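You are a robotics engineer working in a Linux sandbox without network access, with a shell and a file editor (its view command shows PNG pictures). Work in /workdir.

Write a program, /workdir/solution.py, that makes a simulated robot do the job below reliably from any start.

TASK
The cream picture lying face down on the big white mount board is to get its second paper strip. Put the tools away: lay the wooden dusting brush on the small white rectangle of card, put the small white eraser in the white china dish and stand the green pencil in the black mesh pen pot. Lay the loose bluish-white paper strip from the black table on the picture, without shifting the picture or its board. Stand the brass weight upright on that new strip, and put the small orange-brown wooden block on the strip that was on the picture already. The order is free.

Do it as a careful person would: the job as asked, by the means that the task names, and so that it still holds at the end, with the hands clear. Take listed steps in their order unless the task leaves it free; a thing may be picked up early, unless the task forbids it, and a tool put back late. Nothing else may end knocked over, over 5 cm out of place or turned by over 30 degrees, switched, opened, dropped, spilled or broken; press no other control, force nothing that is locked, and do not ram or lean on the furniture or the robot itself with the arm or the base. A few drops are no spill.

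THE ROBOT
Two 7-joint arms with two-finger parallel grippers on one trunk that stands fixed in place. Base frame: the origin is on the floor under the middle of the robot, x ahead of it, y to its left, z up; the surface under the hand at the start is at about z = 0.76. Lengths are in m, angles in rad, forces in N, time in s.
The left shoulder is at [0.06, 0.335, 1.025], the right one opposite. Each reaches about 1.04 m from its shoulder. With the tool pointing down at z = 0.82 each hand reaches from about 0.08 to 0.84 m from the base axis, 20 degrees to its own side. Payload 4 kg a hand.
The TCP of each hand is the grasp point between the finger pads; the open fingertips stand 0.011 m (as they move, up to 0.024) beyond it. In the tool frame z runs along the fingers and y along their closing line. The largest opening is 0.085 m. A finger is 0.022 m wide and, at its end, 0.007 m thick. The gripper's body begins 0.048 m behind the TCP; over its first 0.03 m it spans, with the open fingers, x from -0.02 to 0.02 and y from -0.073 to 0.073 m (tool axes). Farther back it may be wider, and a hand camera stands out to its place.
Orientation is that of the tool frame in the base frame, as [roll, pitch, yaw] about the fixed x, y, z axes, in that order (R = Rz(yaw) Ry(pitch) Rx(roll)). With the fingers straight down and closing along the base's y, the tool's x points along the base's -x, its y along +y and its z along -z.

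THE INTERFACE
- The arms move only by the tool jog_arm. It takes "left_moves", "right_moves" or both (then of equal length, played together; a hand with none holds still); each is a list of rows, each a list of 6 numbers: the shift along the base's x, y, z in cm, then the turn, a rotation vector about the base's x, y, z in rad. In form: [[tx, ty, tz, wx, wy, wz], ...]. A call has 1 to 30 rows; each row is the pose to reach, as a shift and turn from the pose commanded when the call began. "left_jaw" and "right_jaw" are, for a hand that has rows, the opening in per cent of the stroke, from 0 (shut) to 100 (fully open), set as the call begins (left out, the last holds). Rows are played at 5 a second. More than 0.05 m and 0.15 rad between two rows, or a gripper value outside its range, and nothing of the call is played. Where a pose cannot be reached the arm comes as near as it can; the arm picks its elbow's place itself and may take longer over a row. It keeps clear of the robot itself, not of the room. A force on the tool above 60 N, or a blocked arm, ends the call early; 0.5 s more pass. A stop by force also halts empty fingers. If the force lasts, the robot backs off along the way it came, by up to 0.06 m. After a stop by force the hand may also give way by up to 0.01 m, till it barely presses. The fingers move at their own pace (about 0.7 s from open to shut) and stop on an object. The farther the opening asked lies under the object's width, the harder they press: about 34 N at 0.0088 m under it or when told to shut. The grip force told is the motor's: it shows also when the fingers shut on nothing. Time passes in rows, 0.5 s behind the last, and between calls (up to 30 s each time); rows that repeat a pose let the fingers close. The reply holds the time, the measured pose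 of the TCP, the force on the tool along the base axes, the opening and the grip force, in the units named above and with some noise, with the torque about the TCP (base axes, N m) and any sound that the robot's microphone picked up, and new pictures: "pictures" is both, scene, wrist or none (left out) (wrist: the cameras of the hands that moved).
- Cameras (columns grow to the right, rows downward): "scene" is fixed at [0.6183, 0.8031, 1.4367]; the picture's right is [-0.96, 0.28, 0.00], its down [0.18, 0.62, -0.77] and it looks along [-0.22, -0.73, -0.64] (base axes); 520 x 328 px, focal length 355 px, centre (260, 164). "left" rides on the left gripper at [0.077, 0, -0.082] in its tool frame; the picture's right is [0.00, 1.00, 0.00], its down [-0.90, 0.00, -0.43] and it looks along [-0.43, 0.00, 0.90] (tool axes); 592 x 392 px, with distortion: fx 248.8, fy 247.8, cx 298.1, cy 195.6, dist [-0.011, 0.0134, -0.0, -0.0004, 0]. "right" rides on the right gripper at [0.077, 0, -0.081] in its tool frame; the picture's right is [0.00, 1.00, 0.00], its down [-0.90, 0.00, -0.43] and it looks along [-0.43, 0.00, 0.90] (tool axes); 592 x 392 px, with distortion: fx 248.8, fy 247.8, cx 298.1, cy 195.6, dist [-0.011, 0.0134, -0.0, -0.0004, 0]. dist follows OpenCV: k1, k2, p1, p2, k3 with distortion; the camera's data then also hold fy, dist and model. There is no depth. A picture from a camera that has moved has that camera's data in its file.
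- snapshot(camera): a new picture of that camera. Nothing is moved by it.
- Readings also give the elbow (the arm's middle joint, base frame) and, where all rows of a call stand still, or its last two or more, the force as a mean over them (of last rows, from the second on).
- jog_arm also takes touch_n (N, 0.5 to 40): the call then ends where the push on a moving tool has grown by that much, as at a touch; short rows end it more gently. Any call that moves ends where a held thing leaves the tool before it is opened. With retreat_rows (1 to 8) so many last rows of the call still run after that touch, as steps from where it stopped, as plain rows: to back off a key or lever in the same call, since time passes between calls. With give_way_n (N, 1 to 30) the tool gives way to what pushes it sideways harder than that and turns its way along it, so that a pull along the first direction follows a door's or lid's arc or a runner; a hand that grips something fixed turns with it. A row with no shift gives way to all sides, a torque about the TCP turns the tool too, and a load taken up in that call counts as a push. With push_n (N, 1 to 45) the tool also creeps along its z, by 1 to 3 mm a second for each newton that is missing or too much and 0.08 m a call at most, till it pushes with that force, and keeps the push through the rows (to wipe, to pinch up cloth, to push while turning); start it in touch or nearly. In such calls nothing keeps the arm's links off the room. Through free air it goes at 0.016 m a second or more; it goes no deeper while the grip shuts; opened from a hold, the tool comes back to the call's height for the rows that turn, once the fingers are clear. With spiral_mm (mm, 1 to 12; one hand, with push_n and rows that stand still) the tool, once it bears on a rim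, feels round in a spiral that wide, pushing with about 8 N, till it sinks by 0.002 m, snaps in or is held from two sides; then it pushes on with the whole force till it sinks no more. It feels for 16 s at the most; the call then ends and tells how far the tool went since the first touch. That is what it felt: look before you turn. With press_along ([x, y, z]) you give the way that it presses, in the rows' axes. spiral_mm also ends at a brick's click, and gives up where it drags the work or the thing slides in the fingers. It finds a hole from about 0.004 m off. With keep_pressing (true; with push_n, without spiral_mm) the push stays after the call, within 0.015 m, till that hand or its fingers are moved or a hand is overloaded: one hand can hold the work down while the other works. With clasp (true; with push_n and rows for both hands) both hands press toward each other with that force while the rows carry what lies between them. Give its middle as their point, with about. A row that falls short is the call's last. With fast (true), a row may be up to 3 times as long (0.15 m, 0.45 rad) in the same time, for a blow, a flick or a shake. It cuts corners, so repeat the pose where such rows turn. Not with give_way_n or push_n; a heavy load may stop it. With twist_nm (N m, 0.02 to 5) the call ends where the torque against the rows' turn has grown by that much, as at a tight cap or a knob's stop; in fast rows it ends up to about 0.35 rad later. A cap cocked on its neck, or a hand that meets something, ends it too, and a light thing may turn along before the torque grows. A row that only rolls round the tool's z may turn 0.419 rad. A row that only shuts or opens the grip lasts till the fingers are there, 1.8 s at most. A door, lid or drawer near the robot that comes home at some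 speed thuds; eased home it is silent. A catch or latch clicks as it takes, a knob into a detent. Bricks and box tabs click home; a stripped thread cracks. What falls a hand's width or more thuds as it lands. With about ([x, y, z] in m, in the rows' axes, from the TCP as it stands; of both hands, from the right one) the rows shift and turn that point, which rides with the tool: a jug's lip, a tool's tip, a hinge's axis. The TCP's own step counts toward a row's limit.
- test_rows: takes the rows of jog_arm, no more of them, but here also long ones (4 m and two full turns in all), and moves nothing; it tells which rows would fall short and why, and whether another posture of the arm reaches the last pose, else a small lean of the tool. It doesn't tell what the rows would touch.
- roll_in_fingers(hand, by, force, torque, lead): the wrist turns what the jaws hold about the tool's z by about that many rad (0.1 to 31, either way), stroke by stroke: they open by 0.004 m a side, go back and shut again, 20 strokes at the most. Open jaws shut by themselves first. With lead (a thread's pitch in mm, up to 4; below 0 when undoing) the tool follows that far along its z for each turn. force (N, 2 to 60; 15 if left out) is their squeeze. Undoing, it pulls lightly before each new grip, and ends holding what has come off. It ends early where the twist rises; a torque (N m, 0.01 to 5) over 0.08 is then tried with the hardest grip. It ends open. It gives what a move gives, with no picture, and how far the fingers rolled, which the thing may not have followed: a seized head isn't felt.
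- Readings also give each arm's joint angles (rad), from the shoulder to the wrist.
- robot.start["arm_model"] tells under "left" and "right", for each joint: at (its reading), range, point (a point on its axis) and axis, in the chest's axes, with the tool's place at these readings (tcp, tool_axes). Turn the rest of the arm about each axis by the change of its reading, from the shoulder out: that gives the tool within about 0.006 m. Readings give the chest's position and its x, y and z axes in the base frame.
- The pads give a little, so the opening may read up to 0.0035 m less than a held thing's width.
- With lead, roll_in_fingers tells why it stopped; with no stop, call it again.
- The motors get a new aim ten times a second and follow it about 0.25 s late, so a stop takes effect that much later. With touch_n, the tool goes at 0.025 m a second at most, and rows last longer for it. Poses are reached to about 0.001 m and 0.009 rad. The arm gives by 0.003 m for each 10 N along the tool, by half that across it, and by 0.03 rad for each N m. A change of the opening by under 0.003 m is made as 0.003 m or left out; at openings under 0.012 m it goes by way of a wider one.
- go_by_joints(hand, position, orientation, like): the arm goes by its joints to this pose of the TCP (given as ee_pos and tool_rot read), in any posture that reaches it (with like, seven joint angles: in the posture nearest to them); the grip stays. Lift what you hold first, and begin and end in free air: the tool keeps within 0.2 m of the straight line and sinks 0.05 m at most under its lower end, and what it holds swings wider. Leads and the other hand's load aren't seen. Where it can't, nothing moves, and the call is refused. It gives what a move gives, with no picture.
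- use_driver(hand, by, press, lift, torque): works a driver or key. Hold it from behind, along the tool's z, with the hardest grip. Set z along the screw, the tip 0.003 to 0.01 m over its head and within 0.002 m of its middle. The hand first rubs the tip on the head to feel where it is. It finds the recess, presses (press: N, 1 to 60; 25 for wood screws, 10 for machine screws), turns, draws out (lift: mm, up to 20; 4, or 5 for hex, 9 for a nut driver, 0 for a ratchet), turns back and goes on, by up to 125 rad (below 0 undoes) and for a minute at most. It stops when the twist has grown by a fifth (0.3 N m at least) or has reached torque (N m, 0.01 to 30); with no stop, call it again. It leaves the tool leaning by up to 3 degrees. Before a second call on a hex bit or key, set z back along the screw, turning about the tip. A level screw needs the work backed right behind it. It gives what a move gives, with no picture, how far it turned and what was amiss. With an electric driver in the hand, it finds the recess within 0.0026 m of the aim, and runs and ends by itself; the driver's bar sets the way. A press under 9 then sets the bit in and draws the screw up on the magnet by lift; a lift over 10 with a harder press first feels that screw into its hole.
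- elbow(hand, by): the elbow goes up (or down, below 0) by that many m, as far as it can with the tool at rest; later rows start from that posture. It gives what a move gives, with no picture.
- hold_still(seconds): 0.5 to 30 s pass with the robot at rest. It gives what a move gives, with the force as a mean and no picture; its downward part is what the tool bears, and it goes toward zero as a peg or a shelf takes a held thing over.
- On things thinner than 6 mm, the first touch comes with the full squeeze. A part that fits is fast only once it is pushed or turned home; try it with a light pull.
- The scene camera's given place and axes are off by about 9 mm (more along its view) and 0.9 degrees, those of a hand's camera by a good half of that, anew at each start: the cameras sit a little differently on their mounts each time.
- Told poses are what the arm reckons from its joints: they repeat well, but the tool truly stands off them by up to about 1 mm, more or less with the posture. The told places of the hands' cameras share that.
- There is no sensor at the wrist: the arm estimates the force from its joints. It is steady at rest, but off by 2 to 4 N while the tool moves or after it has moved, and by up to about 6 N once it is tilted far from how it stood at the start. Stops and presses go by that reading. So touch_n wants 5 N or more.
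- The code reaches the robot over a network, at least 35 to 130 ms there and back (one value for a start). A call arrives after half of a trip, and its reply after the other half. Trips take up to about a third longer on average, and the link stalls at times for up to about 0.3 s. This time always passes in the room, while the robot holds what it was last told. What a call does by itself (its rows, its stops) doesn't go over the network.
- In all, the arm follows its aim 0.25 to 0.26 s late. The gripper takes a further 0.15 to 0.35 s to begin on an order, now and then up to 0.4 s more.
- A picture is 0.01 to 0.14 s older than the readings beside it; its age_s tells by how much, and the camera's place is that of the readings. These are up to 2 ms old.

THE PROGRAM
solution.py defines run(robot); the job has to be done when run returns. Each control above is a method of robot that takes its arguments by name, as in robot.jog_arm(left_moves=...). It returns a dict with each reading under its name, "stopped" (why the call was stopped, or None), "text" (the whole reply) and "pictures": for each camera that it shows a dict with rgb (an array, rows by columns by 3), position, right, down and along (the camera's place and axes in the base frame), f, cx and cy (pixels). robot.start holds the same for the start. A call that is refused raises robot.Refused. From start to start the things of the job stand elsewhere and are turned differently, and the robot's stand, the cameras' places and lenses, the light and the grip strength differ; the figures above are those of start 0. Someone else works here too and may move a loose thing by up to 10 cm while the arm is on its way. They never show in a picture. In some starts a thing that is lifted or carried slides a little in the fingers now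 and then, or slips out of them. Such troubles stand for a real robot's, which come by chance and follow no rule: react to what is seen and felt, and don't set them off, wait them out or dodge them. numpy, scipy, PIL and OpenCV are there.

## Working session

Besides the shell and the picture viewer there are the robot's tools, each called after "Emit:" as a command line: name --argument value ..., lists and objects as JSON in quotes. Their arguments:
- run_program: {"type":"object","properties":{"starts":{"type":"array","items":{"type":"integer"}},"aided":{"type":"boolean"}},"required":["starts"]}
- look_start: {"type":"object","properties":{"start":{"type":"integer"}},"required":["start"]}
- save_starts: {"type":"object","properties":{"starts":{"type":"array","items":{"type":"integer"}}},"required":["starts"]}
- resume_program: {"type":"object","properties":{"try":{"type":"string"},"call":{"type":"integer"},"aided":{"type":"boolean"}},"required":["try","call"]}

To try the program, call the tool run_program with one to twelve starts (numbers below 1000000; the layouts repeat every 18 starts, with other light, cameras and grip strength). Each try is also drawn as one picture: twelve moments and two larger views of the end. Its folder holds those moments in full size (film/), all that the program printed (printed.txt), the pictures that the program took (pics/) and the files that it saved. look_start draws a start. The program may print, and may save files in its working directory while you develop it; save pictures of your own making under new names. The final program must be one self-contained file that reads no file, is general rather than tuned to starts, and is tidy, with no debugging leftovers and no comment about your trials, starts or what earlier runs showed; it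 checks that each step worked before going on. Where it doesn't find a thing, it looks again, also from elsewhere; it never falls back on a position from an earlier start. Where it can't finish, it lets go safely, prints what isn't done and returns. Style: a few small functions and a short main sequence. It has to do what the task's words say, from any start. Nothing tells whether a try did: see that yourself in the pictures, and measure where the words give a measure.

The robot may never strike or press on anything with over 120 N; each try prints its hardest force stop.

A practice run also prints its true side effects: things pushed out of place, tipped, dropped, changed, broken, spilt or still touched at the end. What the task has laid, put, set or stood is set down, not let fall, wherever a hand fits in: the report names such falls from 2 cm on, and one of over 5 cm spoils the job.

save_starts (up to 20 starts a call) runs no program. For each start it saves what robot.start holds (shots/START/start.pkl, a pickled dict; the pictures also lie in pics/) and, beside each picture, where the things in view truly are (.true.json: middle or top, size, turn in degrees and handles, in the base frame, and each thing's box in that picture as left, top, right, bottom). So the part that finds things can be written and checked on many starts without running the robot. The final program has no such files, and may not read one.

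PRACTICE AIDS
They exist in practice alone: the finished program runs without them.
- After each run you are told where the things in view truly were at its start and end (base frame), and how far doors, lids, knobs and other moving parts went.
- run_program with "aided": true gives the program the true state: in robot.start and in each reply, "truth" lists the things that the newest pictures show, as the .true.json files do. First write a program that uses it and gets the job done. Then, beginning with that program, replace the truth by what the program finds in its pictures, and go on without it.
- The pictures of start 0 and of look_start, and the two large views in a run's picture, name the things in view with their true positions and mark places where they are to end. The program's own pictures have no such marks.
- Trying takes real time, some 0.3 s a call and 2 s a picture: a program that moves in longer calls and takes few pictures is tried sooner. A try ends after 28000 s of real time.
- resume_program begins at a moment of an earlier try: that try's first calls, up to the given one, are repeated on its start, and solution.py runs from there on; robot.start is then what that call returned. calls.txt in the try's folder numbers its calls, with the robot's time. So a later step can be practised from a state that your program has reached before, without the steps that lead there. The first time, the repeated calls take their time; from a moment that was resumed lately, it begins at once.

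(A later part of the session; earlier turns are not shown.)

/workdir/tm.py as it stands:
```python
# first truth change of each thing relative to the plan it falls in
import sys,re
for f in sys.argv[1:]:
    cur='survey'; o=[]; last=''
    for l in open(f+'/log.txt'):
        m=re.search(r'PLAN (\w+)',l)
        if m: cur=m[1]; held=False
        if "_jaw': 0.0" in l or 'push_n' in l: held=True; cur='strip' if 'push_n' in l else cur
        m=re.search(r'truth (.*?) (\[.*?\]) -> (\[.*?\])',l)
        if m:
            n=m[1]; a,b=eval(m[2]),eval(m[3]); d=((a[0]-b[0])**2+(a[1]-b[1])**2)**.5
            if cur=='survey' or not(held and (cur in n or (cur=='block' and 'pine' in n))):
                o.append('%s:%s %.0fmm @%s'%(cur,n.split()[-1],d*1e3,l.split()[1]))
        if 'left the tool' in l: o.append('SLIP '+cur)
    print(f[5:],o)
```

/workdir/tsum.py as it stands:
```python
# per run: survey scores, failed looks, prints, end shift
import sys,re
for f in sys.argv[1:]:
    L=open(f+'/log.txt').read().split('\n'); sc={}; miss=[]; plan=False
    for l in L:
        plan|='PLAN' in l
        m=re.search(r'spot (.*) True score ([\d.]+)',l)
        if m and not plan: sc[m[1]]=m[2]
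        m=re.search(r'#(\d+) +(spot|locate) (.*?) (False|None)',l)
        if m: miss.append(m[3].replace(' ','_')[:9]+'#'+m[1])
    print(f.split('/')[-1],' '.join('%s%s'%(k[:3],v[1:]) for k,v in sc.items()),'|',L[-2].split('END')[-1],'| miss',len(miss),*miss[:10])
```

```bash
cd /workdir && cat mk.sh && python3 tsum.py runs/027_start* 2>&1 | head -80; python3 tm.py runs/027_start* 2>&1 | head -60
```

```text
cd /workdir; cat src/a_motion.py src/b_vision.py src/c_bench.py src/d_jobs.py > solution.py
[ "$1" = final ] || { cat src/x_dev.py >> solution.py; [ -n "$1" ] && echo "DEV.update($1)" >> solution.py; }
python3 -c "import ast;ast.parse(open('/workdir/solution.py').read())"; wc -l solution.py
027_start46 boa.62 car.89 loo.90 fir.70 dis.83 pen.43 wei.77 blo.89 pen.67 bru.84 era.57 |  picture 0 board 0 old 0 | miss 2 card#25 first_str#63
027_start48 boa.89 car.90 loo.90 fir.74 dis.85 pen.41 wei.70 blo.90 pen.63 bru.86 era.47 |  picture 1 board 0 old 1 | miss 2 card#26 first_str#63
027_start51 boa.79 car.85 loo.87 fir.76 dis.78 pen.48 wei.79 blo.85 pen.48 bru.86 era.45 |  picture 0 board 0 old 0 | miss 2 card#25 first_str#62
027_start52 boa.75 car.87 loo.81 fir.73 dis.68 pen.42 wei.85 blo.81 pen.54 bru.83 era.58 |  picture 1 board 0 old 1 | miss 2 card#25 first_str#62
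027_start54 boa.67 car.86 loo.90 fir.65 dis.82 pen.46 wei.64 blo.82 pen.55 bru.83 era.51 |  picture 1 board 0 old 1 | miss 14 card#25 first_str#62 second_st#93 loose_str#93 second_st#96 loose_str#96 second_st#99 loose_str#99 second_st#101 loose_str#101
027_start55 boa.88 car.91 loo.87 fir.74 dis.86 pen.48 wei.73 blo.84 pen.61 bru.85 era.52 |  picture 0 board 0 old 1 | miss 2 card#25 first_str#62
027_start56 boa.83 car.74 loo.88 fir.69 dis.89 pen.26 wei.75 blo.72 pen.66 bru.87 era.52 |  picture 1 board 0 old 1 | miss 2 card#25 first_str#61
027_start57 boa.77 car.89 loo.88 fir.75 dis.84 pen.42 wei.73 blo.89 pen.64 bru.83 era.58 |  picture 1 board 0 old 1 | miss 2 card#25 first_str#63
027_start58 boa.84 car.88 loo.90 fir.76 dis.83 pen.44 wei.81 blo.84 pen.68 bru.85 era.53 |  picture 0 board 0 old 0 | miss 4 card#25 first_str#62 weight#97 second_st#104
027_start59 boa.86 car.82 loo.83 fir.72 dis.82 pen.31 wei.69 blo.78 pen.56 bru.83 era.50 |  picture 0 board 0 old 0 | miss 3 card#25 first_str#61 first_str#140
027_start46 []
027_start48 []
027_start51 ['SLIP weight']
027_start52 []
027_start54 ['SLIP strip', 'SLIP strip']
027_start55 []
027_start56 []
027_start57 []
027_start58 ['weight:weight 76mm @#96']
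027_start59 []
```

```bash
cd /workdir && wc -l src/* && cat src/a_motion.py
```

```text
  210 src/a_motion.py
  313 src/b_vision.py
  183 src/c_bench.py
  332 src/d_jobs.py
   41 src/x_collect.py
   98 src/x_dev.py
   22 src/x_pen.py
 1199 total
"""Tidy the framing table, lay the second paper strip on the picture and weigh both strips down."""
from contextlib import suppress
from dataclasses import dataclass
from functools import cache
from itertools import chain, product
from typing import Callable, NamedTuple

import cv2
import numpy as np
from scipy import ndimage
from scipy.optimize import least_squares, minimize
from scipy.spatial.transform import Rotation

TABLE_Z = 0.76
STROKE = 0.085
UP = np.array([0.0, 0.0, 1.0])
FINGERS_DOWN = np.diag([1.0, -1.0, -1.0])


class Setback(Exception):
    """A step did not work out; it may be tried again after a new look."""


# ---------------------------------------------------------------- geometry

def turn(vector):
    return Rotation.from_rotvec(vector).as_matrix()


def wrap(angle, period=2 * np.pi):
    return (angle + period / 2) % period - period / 2


def heading(yaw):
    return np.array([np.cos(yaw), np.sin(yaw), 0.0])


def bearing(vector):
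    return np.arctan2(vector[1], vector[0])


def on_table(point):
    return np.array([*point[:2], TABLE_Z])


def attitude(yaw, pitch=0.0):
    """Tool axes with the camera's side towards yaw and the fingers leaning that way by pitch."""
    return turn(UP * yaw) @ turn([0, -pitch, 0]) @ FINGERS_DOWN


class Pose(NamedTuple):
    pos: np.ndarray
    rot: np.ndarray

    def __matmul__(self, inner):
        return Pose(self.place(inner.pos), self.rot @ inner.rot)

    def place(self, points):
        return self.pos + points @ self.rot.T

    def raised(self, height):
        return Pose(self.pos + UP * height, self.rot)


def finger_reach(opening):
    """How far the fingertips stand beyond the TCP; they swing on 57 mm links."""
    return np.sqrt(0.057 ** 2 - ((opening - 0.0125) / 2) ** 2) - 0.0326


def hand_boxes(opening):
    """The hand as boxes (low corner, high corner) in tool axes; the first six are the fingers."""
    tip, half = finger_reach(opening), opening / 2
    boxes = []
    for width, thick, back, front in ((0.011, 0.008, 0.02, 0), (0.012, 0.014, 0.038, 0.02), (0.02, 0.032, 0.06, 0.038)):
        boxes += [[(-width, half, tip - back), (width, half + thick, tip - front)],
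                  [(-width, -half - thick, tip - back), (width, -half, tip - front)]]
    return np.array(boxes + [[(-0.02, -0.075, -0.095), (0.02, 0.075, -0.044)],
                             [(-0.047, -0.047, -0.35), (0.047, 0.047, -0.07)],
                             [(0.04, -0.028, -0.13), (0.11, 0.028, -0.062)],
                             [(-0.085, -0.048, -0.2), (-0.04, 0.048, -0.11)]])


def lattice(box):
    """Points that fill a box, at most 2 cm apart."""
    return np.array(list(product(*(np.linspace(a, b, int((b - a) / 0.02) + 2) for a, b in zip(*box)))))


@cache
def hand_points(opening):
    return np.concatenate([lattice(box) for box in hand_boxes(opening)])


# ---------------------------------------------------------------- moving

class Arm:
    """One arm: its readings, its reach and its moves to absolute poses."""

    def __init__(self, robot, name):
        self.robot, self.name = robot, name
        model = robot.start["arm_model"][name]
        joints = np.array(model["point"])
        self.shoulder = joints[1] + robot.start["chest position"]
        self.upper, self.fore = np.linalg.norm(joints[[3, 5]] - joints[[1, 3]], axis=1)
        self.hand = np.linalg.norm(model["tcp"] - joints[5])
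        self.sense = np.sign(model["axis"][0][2])
        self.side = np.sign(self.shoulder[1])
        self.mount = np.zeros(6)
        self.load = []
        self.read(robot.start)

    def read(self, reply):
        self.pos = np.array(reply[self.name + "_ee_pos"])
        self.rot = Rotation.from_euler("xyz", reply[self.name + "_tool_rot"]).as_matrix()
        self.pose = Pose(self.pos, self.rot)
        self.opening = reply[self.name + "_gripper_width"]
        self.joints = reply[self.name + "_joint angles"]
        self.stopped = reply["stopped"]

    def split(self, pos, rot):
        """An attitude as its lean from the vertical and its twist from the arm's own direction."""
        axis = np.cross(-UP, rot[:, 2])
        lean = axis / max(np.linalg.norm(axis), 1e-9) * np.arccos(np.clip(-rot[2, 2], -1, 1))
        yaw = bearing((turn(-lean) @ rot)[:, 0])
        return lean, wrap(yaw - bearing(pos - self.hand * rot[:, 2] - self.shoulder))

    def join(self, state):
        """The pose within reach for a place, a lean and a twist."""
        pos, lean, twist = state[:3], turn(state[3:6]), state[6]
        rot = lean @ attitude(twist + bearing(pos + self.hand * lean[:, 2] - self.shoulder))
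        return Pose(self.within_reach(pos, rot), rot)

    def within_reach(self, pos, rot):
        """The place nearest to pos at which the arm is neither stretched, folded up nor bent backwards."""
        span = pos - self.hand * rot[:, 2] - self.shoulder
        out, height = np.hypot(*span[:2]), span[2]
        folded, stretched = np.sqrt(np.maximum(np.square([0.26, self.upper + self.fore - 0.008]) - height ** 2, 0))
        upright = 0.12 * self.upper + np.sqrt(max(self.fore ** 2 - (0.993 * self.upper - height) ** 2, 0))
        return pos + heading(bearing(span)) * (np.clip(out, max(folded, upright), stretched) - out)

    def posture(self, pos, rot):
        """Joint angles for a pose, with the elbow straight above the line from shoulder to wrist."""
        span = pos - self.hand * rot[:, 2] - self.shoulder
        cosine = (span @ span - self.upper ** 2 - self.fore ** 2) / (2 * self.upper * self.fore)
        elbow = np.arccos(np.clip(cosine, -1, 1))
        lift = np.arctan2(np.hypot(*span[:2]), span[2]) - np.angle(self.upper + self.fore * np.exp(1j * elbow))
        wrist = (turn(UP * bearing(span)) @ turn([0, lift + elbow, 0])).T @ rot @ turn(UP * np.pi)
        swivel = wrap(bearing(wrist[:, 2]), np.pi)
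        wrist = turn(-UP * swivel) @ wrist
        bend, roll = np.arctan2(wrist[0, 2], wrist[2, 2]), np.arctan2(wrist[1, 0], wrist[1, 1])
        return np.array([-bearing(span), lift, 0, elbow, swivel, bend, roll]) * np.resize([-self.sense, 1], 7)

    def reaches(self, pos, rot):
        return (np.allclose(self.within_reach(pos, rot), pos) and abs(self.split(pos, rot)[1]) < 2.7
                and (np.abs(self.posture(pos, rot)[5:]) < [1.95, 2.8]).all())

    def path(self, waypoints, step):
        """Poses from here through the waypoints; the wrist never twists across its end stop."""
        lean, twist = self.split(self.pos, self.rot)
        wrist_roll = self.sense * (self.joints[6] + self.joints[4] * np.cos(self.joints[5]))
        state = np.r_[self.pos, lean, wrist_roll + wrap(twist - wrist_roll)]
        poses = []
        for pos, rot in waypoints:
            goal = np.hstack([pos, *self.split(pos, rot)])
            fine = [self.join(between) for between in np.linspace(state, goal, 41)]
            cost = [max(np.linalg.norm(p - q) / step, Rotation.from_matrix(r @ s.T).magnitude() / 0.135)
                    for (p, r), (q, s) in zip(fine, fine[1:])]
            spent = np.r_[0, np.cumsum(np.add(cost, 1e-6))]
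            marks = np.interp(np.linspace(0, spent[-1], int(spent[-1]) + 2)[1:], spent, np.linspace(0, 1, 41))
            poses += [self.join(state + (goal - state) * mark) for mark in marks]
            state = goal
        return poses

    def row(self, pos, rot):
        return np.r_[(pos - self.pos) * 100, Rotation.from_matrix(rot @ self.rot.T).as_rotvec()].tolist()

    def jog(self, rows, opening=None, **options):
        if opening is not None:
            options[self.name + "_jaw"] = float(np.clip(opening / STROKE * 100, 0, 100))
        try:
            self.read(self.robot.jog_arm(**{self.name + "_moves": rows}, **options))
        except self.robot.Refused as refusal:
            raise Setback(f"a move was refused: {refusal}") from refusal

    def move(self, *waypoints, step=0.04, opening=None, **options):
        """Follow the waypoints; False if the move was stopped on the way."""
        poses = self.path(waypoints, step)
        while poses:
            rows = [self.row(*pose) for pose in poses[:30]]
            count = next((i for i, row in enumerate(rows) if np.linalg.norm(row[3:]) > 2.6), len(rows))
            self.jog(rows[:count], opening, **options)
            if self.stopped:
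                return False
            poses, opening = poses[count:], None
        return True

    def grip(self, opening):
        self.jog([[0] * 6], opening)

    def swing(self, pos, rot):
        """Go by the joints into the usual posture for a pose, or else along a straight line."""
        angles, joints = Rotation.from_matrix(rot).as_euler("xyz").tolist(), self.posture(pos, rot).tolist()
        try:
            self.read(self.robot.go_by_joints(hand=self.name, position=pos.tolist(), orientation=angles, like=joints))
        except self.robot.Refused:
            self.move(Pose(pos, rot))
        if self.stopped:
            raise Setback(f"the {self.name} arm was stopped on its way")

    def holds(self, width):
        return abs(self.opening - width) < 0.005
```

```bash
cd /workdir && cat src/b_vision.py
```

```text
# ---------------------------------------------------------------- seeing

def table_grid(xs, ys):
    return np.stack(np.meshgrid(xs, ys, [TABLE_Z], indexing="ij"), -1)[:, :, 0]


def ramp(x, low, high):
    return np.clip((x - low) / (high - low), 0, 1)


def blur(image, sigma):
    return cv2.GaussianBlur(image, (0, 0), max(sigma, 0.3))


class View:
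    """One picture from a hand camera, with the maps of colour and texture that things are found by."""

    def __init__(self, picture, arm):
        self.picture, self.arm = picture, arm
        self.told_axes = np.array([picture["right"], picture["down"], picture["along"]])
        rgb = picture["rgb"].astype(np.float32)
        self.clear = np.ones(rgb.shape[:2], np.uint8)
        for points in [lattice(box) for box in hand_boxes(arm.opening)[:7]] + arm.load:
            outline = self.project(arm.pos + points @ arm.rot.T, np.zeros(6))
            cv2.fillConvexPoly(self.clear, cv2.convexHull(outline.clip(-3e3, 3e3).astype(np.int32)), 0)
        self.clear = cv2.erode(self.clear, np.ones((21, 21), np.uint8)).astype(np.float32)
        soft = blur(rgb, 1.5)
        neutral = (np.ptp(soft, axis=2) < 0.25 * soft.max(2)) & (soft.max(2) < 250) & (self.clear > 0)
        cast = np.median(soft[neutral] / (soft[neutral].mean(1, keepdims=True) + 0.1), axis=0)
        self.rgb = blur(rgb / cast, 0.6)
        self.hue, self.sat, self.value = cv2.split(cv2.cvtColor(self.rgb, cv2.COLOR_RGB2HSV))
        self.grey = self.rgb[..., 1]
        self.pixel = (self.eye[2] - TABLE_Z) / picture["f"]
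        self.maps = {}

    @property
    def eye(self):
        return self.pose(self.arm.mount)[0]

    def pose(self, mount):
        """The camera's place and axes, corrected by the mount's shift and turn (in camera axes)."""
        return self.picture["position"] + mount[:3] @ self.told_axes, turn(mount[3:]) @ self.told_axes

    def project(self, points, mount=None):
        eye, axes = self.pose(self.arm.mount if mount is None else mount)
        local = (points - eye) @ axes.T
        flat = local[..., :2] / np.maximum(local[..., 2:], 0.005)
        radius = np.minimum((flat ** 2).sum(-1, keepdims=True), 3)
        lens = self.picture
        k1, k2 = lens.get("dist", (0, 0))[:2]
        focal = [lens["f"], lens.get("fy", lens["f"])]
        return flat * (1 + k1 * radius + k2 * radius ** 2) * focal + [lens["cx"], lens["cy"]]

    def sample(self, image, points, mount=None):
        """Values of an image at points of the room; 0 outside the picture."""
        pixels = self.project(points, mount)
        return ndimage.map_coordinates(image, [pixels[..., 1], pixels[..., 0]], order=1)

    def surroundings(self, size):
        window = min(int(size / self.pixel) | 1, 151)
        return cv2.medianBlur(self.grey.clip(0, 255).astype(np.uint8), max(window, 3)).astype(np.float32)

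    def tint(self, low, high, soft, dull, vivid):
        hue = ramp(self.hue, low - soft, low) * ramp(self.hue, high + soft, high)
        return hue * ramp(self.sat, dull, vivid) * ramp(self.value, 55, 85)

    def map(self, name):
        if name not in self.maps:
            self.maps[name] = MAPS[name](self).astype(np.float32)
        return self.maps[name]


def relief_map(view, operation, size, grain):
    """How much paler (top hat) or darker (black hat) colourless features under that size are than their ground."""
    window = cv2.getStructuringElement(cv2.MORPH_ELLIPSE, (int(np.clip(size / view.pixel, 3, 81)) | 1,) * 2)
    relief = cv2.morphologyEx(np.log(blur(view.grey, grain / view.pixel) + 20), operation, window)
    return relief * (view.grey > 65) * ramp(view.sat, 0.42, 0.32)


def wire_map(view):
    """Fine lines within dark ground."""
    ground = view.surroundings(0.012)
    lines = blur(np.abs(blur(view.grey, 0.0006 / view.pixel) - ground) / (ground + 10), 0.001 / view.pixel)
    dark = cv2.erode(ramp(view.value, 150, 110), np.ones((5, 5), np.uint8)) * ramp(view.sat, 0.45, 0.3)
    return ramp(lines, 0.02, 0.08) * dark


def detail_map(view):
    """Sharp edges and print, as against smooth shading."""
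    fine, coarse = (blur(np.log(view.grey + 20), grain / view.pixel) for grain in (0.0006, 0.002))
    return ramp(blur(np.abs(fine - coarse), 0.003 / view.pixel), 0.018, 0.038)


def bluish_map(view):
    """Paper that is bluer than the other paper in the picture; glare has no colour to go by."""
    _, green, blue = cv2.split(blur(view.rgb, 1.0))
    paper = view.map("white") > 0.9
    blueness = (blue - green) / (green + 10)
    plain = np.percentile(blueness[paper], 35) if paper.any() else 0
    glare = ramp(blur(view.picture["rgb"][..., 1].astype(np.float32), 1.0), 251, 254)
    return ramp(blueness - plain, 0.005, 0.04) * view.map("white") * (1 - glare)


MAPS = {
    "bright": lambda v: ramp(v.grey, 90, 145),
    "white": lambda v: v.map("bright") * ramp(v.sat, 0.3, 0.2),
    "beige": lambda v: v.tint(26, 44, 8, 0.08, 0.2),
    "wood": lambda v: v.tint(28, 42, 6, 0.2, 0.36),
    "orange": lambda v: v.tint(20, 31, 3.5, 0.32, 0.48),
    "brass": lambda v: v.tint(38, 56, 5, 0.32, 0.48),
    "green": lambda v: ramp((v.grey - v.rgb[..., 0]) / (v.grey + 20), 0.04, 0.17) * ramp(v.hue, 195, 175),
    "sleeve": lambda v: ramp(relief_map(v, cv2.MORPH_TOPHAT, 0.03, 0.0007), 0.06, 0.18),
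    "print": lambda v: ramp(blur(relief_map(v, cv2.MORPH_BLACKHAT, 0.012, 0.0004), 0.0015 / v.pixel), 0.03, 0.12),
    "wire": wire_map,
    "detail": detail_map,
    "bluish": bluish_map,
}


def edge(polygon, low, high, count=10):
    """Points round an anticlockwise outline, as rows of x, y, outward normal, foot and top height."""
    rows = []
    for a, b in zip(np.array(polygon), np.roll(polygon, -1, axis=0)):
        normal = np.array([b[1] - a[1], a[0] - b[0]]) / np.linalg.norm(b - a)
        rows += [[*(a + (b - a) * (i + 0.5) / count), *normal, low, high] for i in range(count)]
    return np.array(rows)


def oblong(length, width, low, high, shift=0.0, count=10):
    return edge(np.array([(-1, -1), (1, -1), (1, 1), (-1, 1)]) * [length / 2, width / 2] + [shift, 0], low, high, count)


def ring(radius, low, high, sense=1):
    angles = sense * np.linspace(0, 2 * np.pi, 60, endpoint=False)
    return edge(radius * np.c_[np.cos(angles), np.sin(angles)], low, high, 1)


def mirrored(side, low, high):
    return edge([(x, -y) for x, y in side] + side[::-1], low, high, 4)


def leaning(width, foot, top):
    """The two sides of a rod that rises between two points, each given as its way along and its height."""
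    return np.array([[x, side * width / 2, 0, side, z, z] for side in (1, -1) for x, z in np.linspace(foot, top, 8)])


@dataclass(eq=False)
class Kind:
    """What a thing looks like: its size, its outlines under the names of the maps they stand out on, the width
    of their edges, the least score of a true match, the turn after which it looks the same (0 if it is round),
    and what it lies on or in, with how far outside of that its middle may be."""
    name: str
    size: tuple
    parts: dict
    grain: float
    least: float
    period: float = np.pi
    host: tuple = ()

    @property
    def radius(self):
        return np.hypot(*self.size[:2]) / 2 if self.period else self.size[0] / 2

    def outside(self, place, points):
        """How far points lie outside the thing's footprint."""
        flat = np.abs(place.offset(points)[..., :2])
        if not self.period:
            return np.linalg.norm(flat, axis=-1) - self.radius
        return (flat - np.divide(self.size[:2], 2)).max(-1)


@dataclass
class Sighting:
    pos: np.ndarray
    yaw: float
    score: float = 1.0
    seen: float = 1.0

    def at(self, along, across=0.0, up=0.0):
        return self.pos + turn(UP * self.yaw) @ [along, across, up]

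    def offset(self, points):
        return (points - self.pos) @ turn(UP * self.yaw)


BRUSH_WOOD = [(-0.088, 0.005), (-0.077, 0.011), (-0.055, 0.0107), (-0.027, 0.0085), (0.001, 0.0115),
              (0.018, 0.026), (0.0275, 0.027)]
BRUSH_HAIR = [(0.052, 0.0275), (0.0875, 0.0295)]
BOARD = Kind("board", (0.365, 0.234, 0.002), {"bright": oblong(0.365, 0.234, 0.001, 0.001, count=25)}, 0.008, 0.52)
CARD = Kind("card", (0.17, 0.08, 0.001), {"bright": oblong(0.17, 0.08, 0.001, 0.001)}, 0.004, 0.66)
STRIP = Kind("loose strip", (0.297, 0.046, 0.001), {"white": oblong(0.297, 0.046, 0.001, 0.001)}, 0.004, 0.66)
OLD_STRIP = Kind("first strip", STRIP.size, {"bluish": STRIP.parts["white"]}, 0.005, 0.42, host=(BOARD, -0.02))
NEW_STRIP = Kind("second strip", STRIP.size, OLD_STRIP.parts, 0.005, 0.42, host=(BOARD, 0.12))
DISH = Kind("dish", (0.124, 0.124, 0.041), {"bright": ring(0.061, 0.039, 0.039)}, 0.004, 0.5, 0)
POT = Kind("pen pot", (0.08, 0.08, 0.098),
           {"wire": np.r_[ring(0.0425, 0.097, 0.097), ring(0.0345, 0.003, 0.003, -1)]}, 0.0035, 0.25, 0)
WEIGHT = Kind("weight", (0.05, 0.05, 0.044), {"brass": ring(0.0245, 0.017, 0.017)}, 0.003, 0.45, 0)
BLOCK = Kind("block", (0.075, 0.02, 0.014), {"orange": oblong(0.075, 0.02, 0.002, 0.014)}, 0.003, 0.5)
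PENCIL = Kind("pencil", (0.17, 0.008, 0.008), {"green": oblong(0.149, 0.0075, 0.004, 0.004, -0.0105),
              "beige": oblong(0.014, 0.006, 0.004, 0.004, 0.071, 2)}, 0.0025, 0.4, 2 * np.pi)
ERASER = Kind("eraser", (0.043, 0.017, 0.013), {"print": oblong(0.048, 0.024, 0.004, 0.008),
              "sleeve": oblong(0.038, 0.018, 0.013, 0.013)}, 0.0025, 0.3)
DISHED_ERASER = Kind("eraser in the dish", ERASER.size, {"detail": oblong(0.05, 0.028, 0.012, 0.012)},
                     0.005, 0.3, host=(DISH, -0.03))
POTTED_PENCIL = Kind("pencil in the pot", (0.12, 0.12, 0.155),
                     {"green": leaning(0.0105, (-0.025, 0.015), (0.049, 0.125))}, 0.0025, 0.5, 2 * np.pi, (POT, 0))
BRUSH = Kind("brush", (0.175, 0.058, 0.01),
             {"wood": np.r_[mirrored(BRUSH_WOOD, 0.003, 0.009), mirrored(BRUSH_HAIR, 0.003, 0.008)]},
             0.003, 0.5, 2 * np.pi)


def outline_at(outline, pos, yaw, eye=None):
    """Points and outward normals of an outline in the room, as it shows from the eye."""
    spin = turn(UP * yaw)[:, :2].T
    points, normals = outline[:, :2] @ spin + pos, outline[:, 2:4] @ spin
    low, high = outline[:, 4:].T
    near_side = 0.5 if eye is None else ramp(((eye - points) * normals).sum(1), -0.005, 0.005)
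    points[:, 2] += high + (low - high) * near_side
    return points, normals


def search(view, kind, centre, radius, allowed):
    """The best rough match of a thing's outlines on a grid over the table."""
    cell = kind.grain
    half = int(kind.radius / cell) + 4
    count = int(radius / cell) + half
    steps = np.arange(-count, count + 1) * cell
    grid = table_grid(centre[0] + steps, centre[1] + steps)
    layers = []
    for name, outline in kind.parts.items():
        image = blur(view.map(name), 0.6 * cell / view.pixel) * view.clear
        heights = outline[:, 4:].mean(1)
        layers += [(view.sample(image, grid + UP * z) / len(outline), outline[heights == z]) for z in set(heights)]
    places = grid[half:-half, half:-half]
    barred = 9.0 * ~allowed(places)
    best = Sighting(places[0, 0], 0.0, -1.0)
    for yaw in np.linspace(0, kind.period, int(kind.period * half / 2) + 1, endpoint=False):
        score = -barred
        for layer, outline in layers:
            points, normals = outline_at(outline, 0, yaw)
            kernel = np.zeros((2 * half + 1,) * 2, np.float32)
            for sign in (1, -1):
                np.add.at(kernel, tuple(np.rint(points / cell - sign * normals).astype(int).T[:2] + half), sign)
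            score = score + cv2.matchTemplate(layer, kernel, cv2.TM_CCORR) / len(kind.parts)
        top = np.unravel_index(score.argmax(), score.shape)
        if score[top] > best.score:
            best = Sighting(places[top], yaw, score[top])
    return best


def refine(view, kind, rough):
    """Shift and turn a match to where the contrast across its outlines is greatest."""
    images = [blur(view.map(name), 0.6 * kind.grain / view.pixel) for name in kind.parts]

    def placed(x):
        x = x * kind.grain
        return Sighting(rough.at(x[0], x[1]), rough.yaw + x[2] / kind.radius * (kind.period > 0))

    def contrast(image, outline, sighting):
        points, normals = outline_at(outline, sighting.pos, sighting.yaw, view.eye)
        pairs = np.array([points - normals * kind.grain, points + normals * kind.grain])
        (inner, outer), seen = view.sample(image, pairs), view.sample(view.clear, pairs).min(0)
        return np.mean((inner - outer) * seen), seen.mean()

    def rating(x):
        return np.mean([contrast(*part, placed(x)) for part in zip(images, kind.parts.values())], axis=0)

    fit = minimize(lambda x: 2e-4 * (x @ x) - rating(x)[0], np.zeros(3), method="Nelder-Mead",
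                   options={"initial_simplex": np.r_[np.zeros((1, 3)), np.eye(3)], "xatol": 0.03, "fatol": 1e-3})
    best = placed(fit.x)
    best.score, best.seen = rating(fit.x)
    return best


def calibrate(views, board):
    """Correct the hand cameras' mounts so that all views agree on the board; gives its true place."""
    arms = list(dict.fromkeys(view.arm for view in views))
    fields = []
    for view in views:
        paper = ndimage.binary_fill_holes(view.grey > 120)
        fields.append(ndimage.distance_transform_edt(~paper) - ndimage.distance_transform_edt(paper))
    fields = [blur(field - 0.5 * np.sign(field), 1.0) for field in fields]

    def misfit(x, used):
        points = outline_at(BOARD.parts["bright"], board.pos + [x[0], x[1], 0], board.yaw + x[2])[0]
        mounts = dict(zip(arms, x[4:].reshape(-1, 6)))
        gaps = [view.sample(field, points[use], mounts[view.arm]) - x[3]
                for view, field, use in zip(views, fields, used)]
        return np.concatenate(gaps + [x[4:] / np.tile([0.01] * 3 + [0.02] * 3, len(arms))])

    x = np.r_[np.zeros(4), np.concatenate([arm.mount for arm in arms])]
    for tolerance in (4.0, 0.5):
        points = outline_at(BOARD.parts["bright"], board.pos + [x[0], x[1], 0], board.yaw + x[2])[0]
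        inset = [cv2.erode(view.clear, np.ones((15, 15), np.uint8), borderValue=0) for view in views]
        used = [view.sample(clear, points) > 0.99 for view, clear in zip(views, inset)]
        x = least_squares(misfit, x, args=(used,), loss="cauchy", f_scale=tolerance, x_scale="jac").x
        for arm, mount in zip(arms, x[4:].reshape(-1, 6)):
            arm.mount = mount
    return Sighting(board.pos + [x[0], x[1], 0], board.yaw + x[2])


def true_to_fingers(view, near=0.12, far=0.38):
    """Where paper shows between the fingertips, centre the camera's mount on that gap without moving far things."""
    arm = view.arm
    across = np.linspace(-1, 1, 201) * (arm.opening / 2 + 0.008)
    line = np.outer(across, [0, 1, 0]) + [0.004, 0, finger_reach(arm.opening) - 0.006]
    grey = view.sample(view.grey, arm.pose.place(line))
    stretches, _ = ndimage.label(grey > 0.6 * grey[100])
    gap = across[stretches == stretches[100]]
    if grey[100] > 120 and abs(np.ptp(gap) - 0.945 * arm.opening) < 0.0025:
        arm.mount = arm.mount + gap.mean() / (near - far) * np.array([far, 0, 0, 0, 1, 0])
```

```bash
cd /workdir && cat src/c_bench.py
```

```text
# ---------------------------------------------------------------- keeping track of the table

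CAMERA = np.array([0.077, 0.0, -0.082])
CELL = 0.005
GRID = table_grid(np.arange(0.1, 1.1, CELL), np.arange(-0.7, 0.8, CELL))
CLUTTER_HEIGHT = 0.032
FLOORS = {BOARD: 0.0015, CARD: 0.001, DISH: 0.004}
TWINS = {OLD_STRIP: NEW_STRIP, NEW_STRIP: OLD_STRIP}


class Places(dict):
    def __missing__(self, kind):
        raise Setback(f"the {kind.name} has not been found")


class Bench:
    """Where things are, and the looks that keep this up to date."""

    def __init__(self, robot):
        self.robot = robot
        self.arms = [Arm(robot, "left"), Arm(robot, "right")]
        self.at = Places()
        self.clutter = np.ones(GRID.shape[:2])

    def other(self, arm):
        return self.arms[arm is self.arms[0]]

    def frame(self, kind):
        """A thing's pose, with the origin on what it lies on."""
        place = self.at[kind]
        floor = max((height for under, height in FLOORS.items()
                     if under in self.at and under.outside(self.at[under], place.pos) < 0), default=0)
        return Pose(place.at(0, 0, floor), turn(UP * place.yaw))

    def clearance(self, points, *ignored):
        """How far each point is from everything that stands on the table."""
        cells = np.moveaxis((points - GRID[0, 0])[..., :2] / CELL, -1, 0)
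        height = points[..., 2] - TABLE_Z
        aside = ndimage.map_coordinates(self.clutter, cells, order=1, mode="nearest")
        gaps = [np.maximum(aside, height - CLUTTER_HEIGHT)]
        gaps += [np.maximum(kind.outside(place, points), height - kind.size[2])
                 for kind, place in self.at.items() if kind.size[2] > 0.005 and kind not in ignored]
        return np.min(gaps, axis=0)

    def safe(self, pose):
        """The pose, raised if need be until the hand can swing over everything."""
        tallest = max(kind.size[2] for kind in [POT, *self.at])
        lowest = pose.place(hand_points(0.02))[:, 2].min()
        return pose.raised(max(TABLE_Z + tallest + 0.06 - lowest, 0))

    def swing(self, arm, pose):
        """Take an empty hand up, and over to a place above the pose."""
        above = self.safe(arm.pose)
        if above.pos[2] > arm.pos[2] + 0.005:
            arm.move(above)
        pos, rot = self.safe(pose)
        arm.swing(arm.within_reach(pos, rot), rot)
        if arm.opening < STROKE - 0.005:
            arm.grip(STROKE)

    def park(self, arm):
        rest = Pose(arm.shoulder + [0.34, arm.side * 0.25, 0], attitude(arm.side * 0.6))
        if np.linalg.norm(arm.pos - rest.pos) > 0.05:
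            self.swing(arm, rest)

    def travel(self, arm, pose):
        self.park(self.other(arm))
        self.swing(arm, pose)

    def view(self, arm):
        return View(self.robot.snapshot(camera=arm.name)["pictures"][arm.name], arm)

    def vantage(self, arm, point, distance, pitches=(0.2, 0.0, 0.4, -0.2, 0.6, -0.4, 0.8, -0.6, 1.0), aside=0.0):
        """A pose that has the point in good view of the hand's camera."""
        for pitch in pitches:
            rot = attitude(bearing(point - arm.shoulder) + aside, pitch)
            pose = self.safe(Pose(point - rot @ (CAMERA + distance * np.array([-0.25, 0, 0.97])), rot))
            if arm.reaches(*pose):
                break
        return pose

    def look_at(self, point, distance=0.3, aside=0.0, far_hand=False):
        arm = sorted(self.arms, key=lambda arm: np.linalg.norm(point - arm.shoulder))[far_hand]
        self.travel(arm, self.vantage(arm, point, distance, aside=aside))
        return self.view(arm)

    def sweep(self):
        """Views straight down that cover the table within reach."""
        for arm, out in product(self.arms[::-1], (0.53, 0.72)):
            rot = attitude(0, 0.3 if out < 0.6 else 0.44)
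            self.travel(arm, Pose([out, 0.04 + arm.side * 0.26, TABLE_Z + 0.4] - rot @ CAMERA, rot))
            yield self.view(arm)

    def allowed(self, kind, places):
        """Where a thing may be, to tell it from others that look much like it."""
        fit = np.full(places.shape[:-1], True)
        if kind.host:
            host, margin = kind.host
            fit &= host.outside(self.at[host], places) < margin
        if kind in (ERASER, STRIP):
            fit &= self.clearance(places, ERASER) > 0.004
        if kind in TWINS:
            fit &= np.abs(self.at[BOARD].offset(places)[..., 1]) < 0.08
        if TWINS.get(kind) in self.at:
            fit &= kind.outside(self.at[TWINS[kind]], places) > 0.01
        return fit

    def match(self, view, kind, centre, radius):
        found = search(view, kind, centre, radius, lambda places: self.allowed(kind, places))
        if found.score > 0.4 * kind.least:
            found = refine(view, kind, found)
            found.score *= self.allowed(kind, found.pos[None])[0]
        return found

    def locate(self, view, kind, known=None, radius=0.13):
        """Find a thing at or near its last known place; gives how far it has moved, or None."""
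        known = known or self.at[kind]
        near = refine(view, kind, known)
        if near.seen < 0.2:
            return None
        found = self.match(view, kind, known.pos, radius)
        enough = max(found.score - 0.05, 0.8 * kind.least * max(near.seen, 0.5))
        if near.score > enough and self.allowed(kind, near.pos[None])[0]:
            found = near
        elif found.score < kind.least:
            return None
        turned = wrap(found.yaw - known.yaw, kind.period) if kind.period else 0.0
        self.at[kind] = Sighting(found.pos, known.yaw + turned, found.score)
        return np.linalg.norm(found.pos - known.pos) + abs(turned) * kind.radius

    def spot(self, views, kind):
        """Find a thing anywhere in the views."""
        best = max((self.match(view, kind, view.eye, 0.4) for view in views), key=lambda found: found.score)
        if best.score > kind.least:
            self.at[kind] = best
        return best.score > kind.least

    def find(self, kind, placed=None):
        """Look for a thing, also as it shows once placed: where it was, from other sides and all over the table."""
        looks = list(dict.fromkeys([placed or kind, kind]))
        lasts = [self.at[look] for look in looks if look in self.at]
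        sides = ((0.3, 0), (0.36, 0, True), (0.36, 0.9), (0.36, -0.9))
        spots = (np.array([x, y, TABLE_Z]) for y, x in product((0.4, 0.15, -0.1, -0.35), (0.4, 0.6, 0.8)))
        near = ((self.look_at(last.pos, *side), last) for last, side in product(lasts, sides))
        far = ((view, None) for view in chain(self.sweep(), map(self.look_at, spots)))
        for view, last in chain(near, far):
            for look in looks:
                if self.locate(view, look, last, 0.2) is not None if last else self.spot([view], look):
                    for former in set(looks) - {look}:
                        self.at.pop(former, None)
                    return view
        raise Setback(f"the {kind.name} is nowhere to be seen")

    def map_clutter(self, views):
        """Distances from whatever else shows pale on the black table."""
        points = GRID + UP * 0.025
        seen = np.array([view.sample(view.clear, points) > 0.99 for view in views])
        pale = np.array([view.sample(view.value, points) > 105 for view in views])
        solid = (pale | ~seen).all(0) & seen.any(0)
        for kind, place in self.at.items():
            solid &= kind.outside(place, GRID) > 0.02
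        patches, _ = ndimage.label(solid)
        solid &= np.bincount(patches.ravel())[patches] * CELL ** 2 > 0.001
        solid = ndimage.binary_fill_holes(ndimage.binary_closing(solid, iterations=3))
        self.clutter = (ndimage.distance_transform_edt(~solid) - 0.5) * CELL

    def survey(self):
        pictures = self.robot.start["pictures"]
        views = [View(pictures[arm.name], arm) for arm in self.arms] + list(self.sweep())
        if not self.spot(views, BOARD):
            self.find(BOARD)
        for arm, distance, aside in zip(self.arms[::-1], (0.36, 0.3), (0.0, -1.3)):
            self.travel(arm, self.vantage(arm, self.at[BOARD].pos, distance, aside=aside))
            views.append(self.view(arm))
        self.at[BOARD] = calibrate(views, self.at[BOARD])
        for kind in (CARD, STRIP, OLD_STRIP, DISH, POT, WEIGHT, BLOCK, PENCIL, BRUSH, ERASER):
            if kind is ERASER:
                self.map_clutter(views)
            if not self.spot(views, kind):
                with suppress(Setback):
                    self.find(kind)
```

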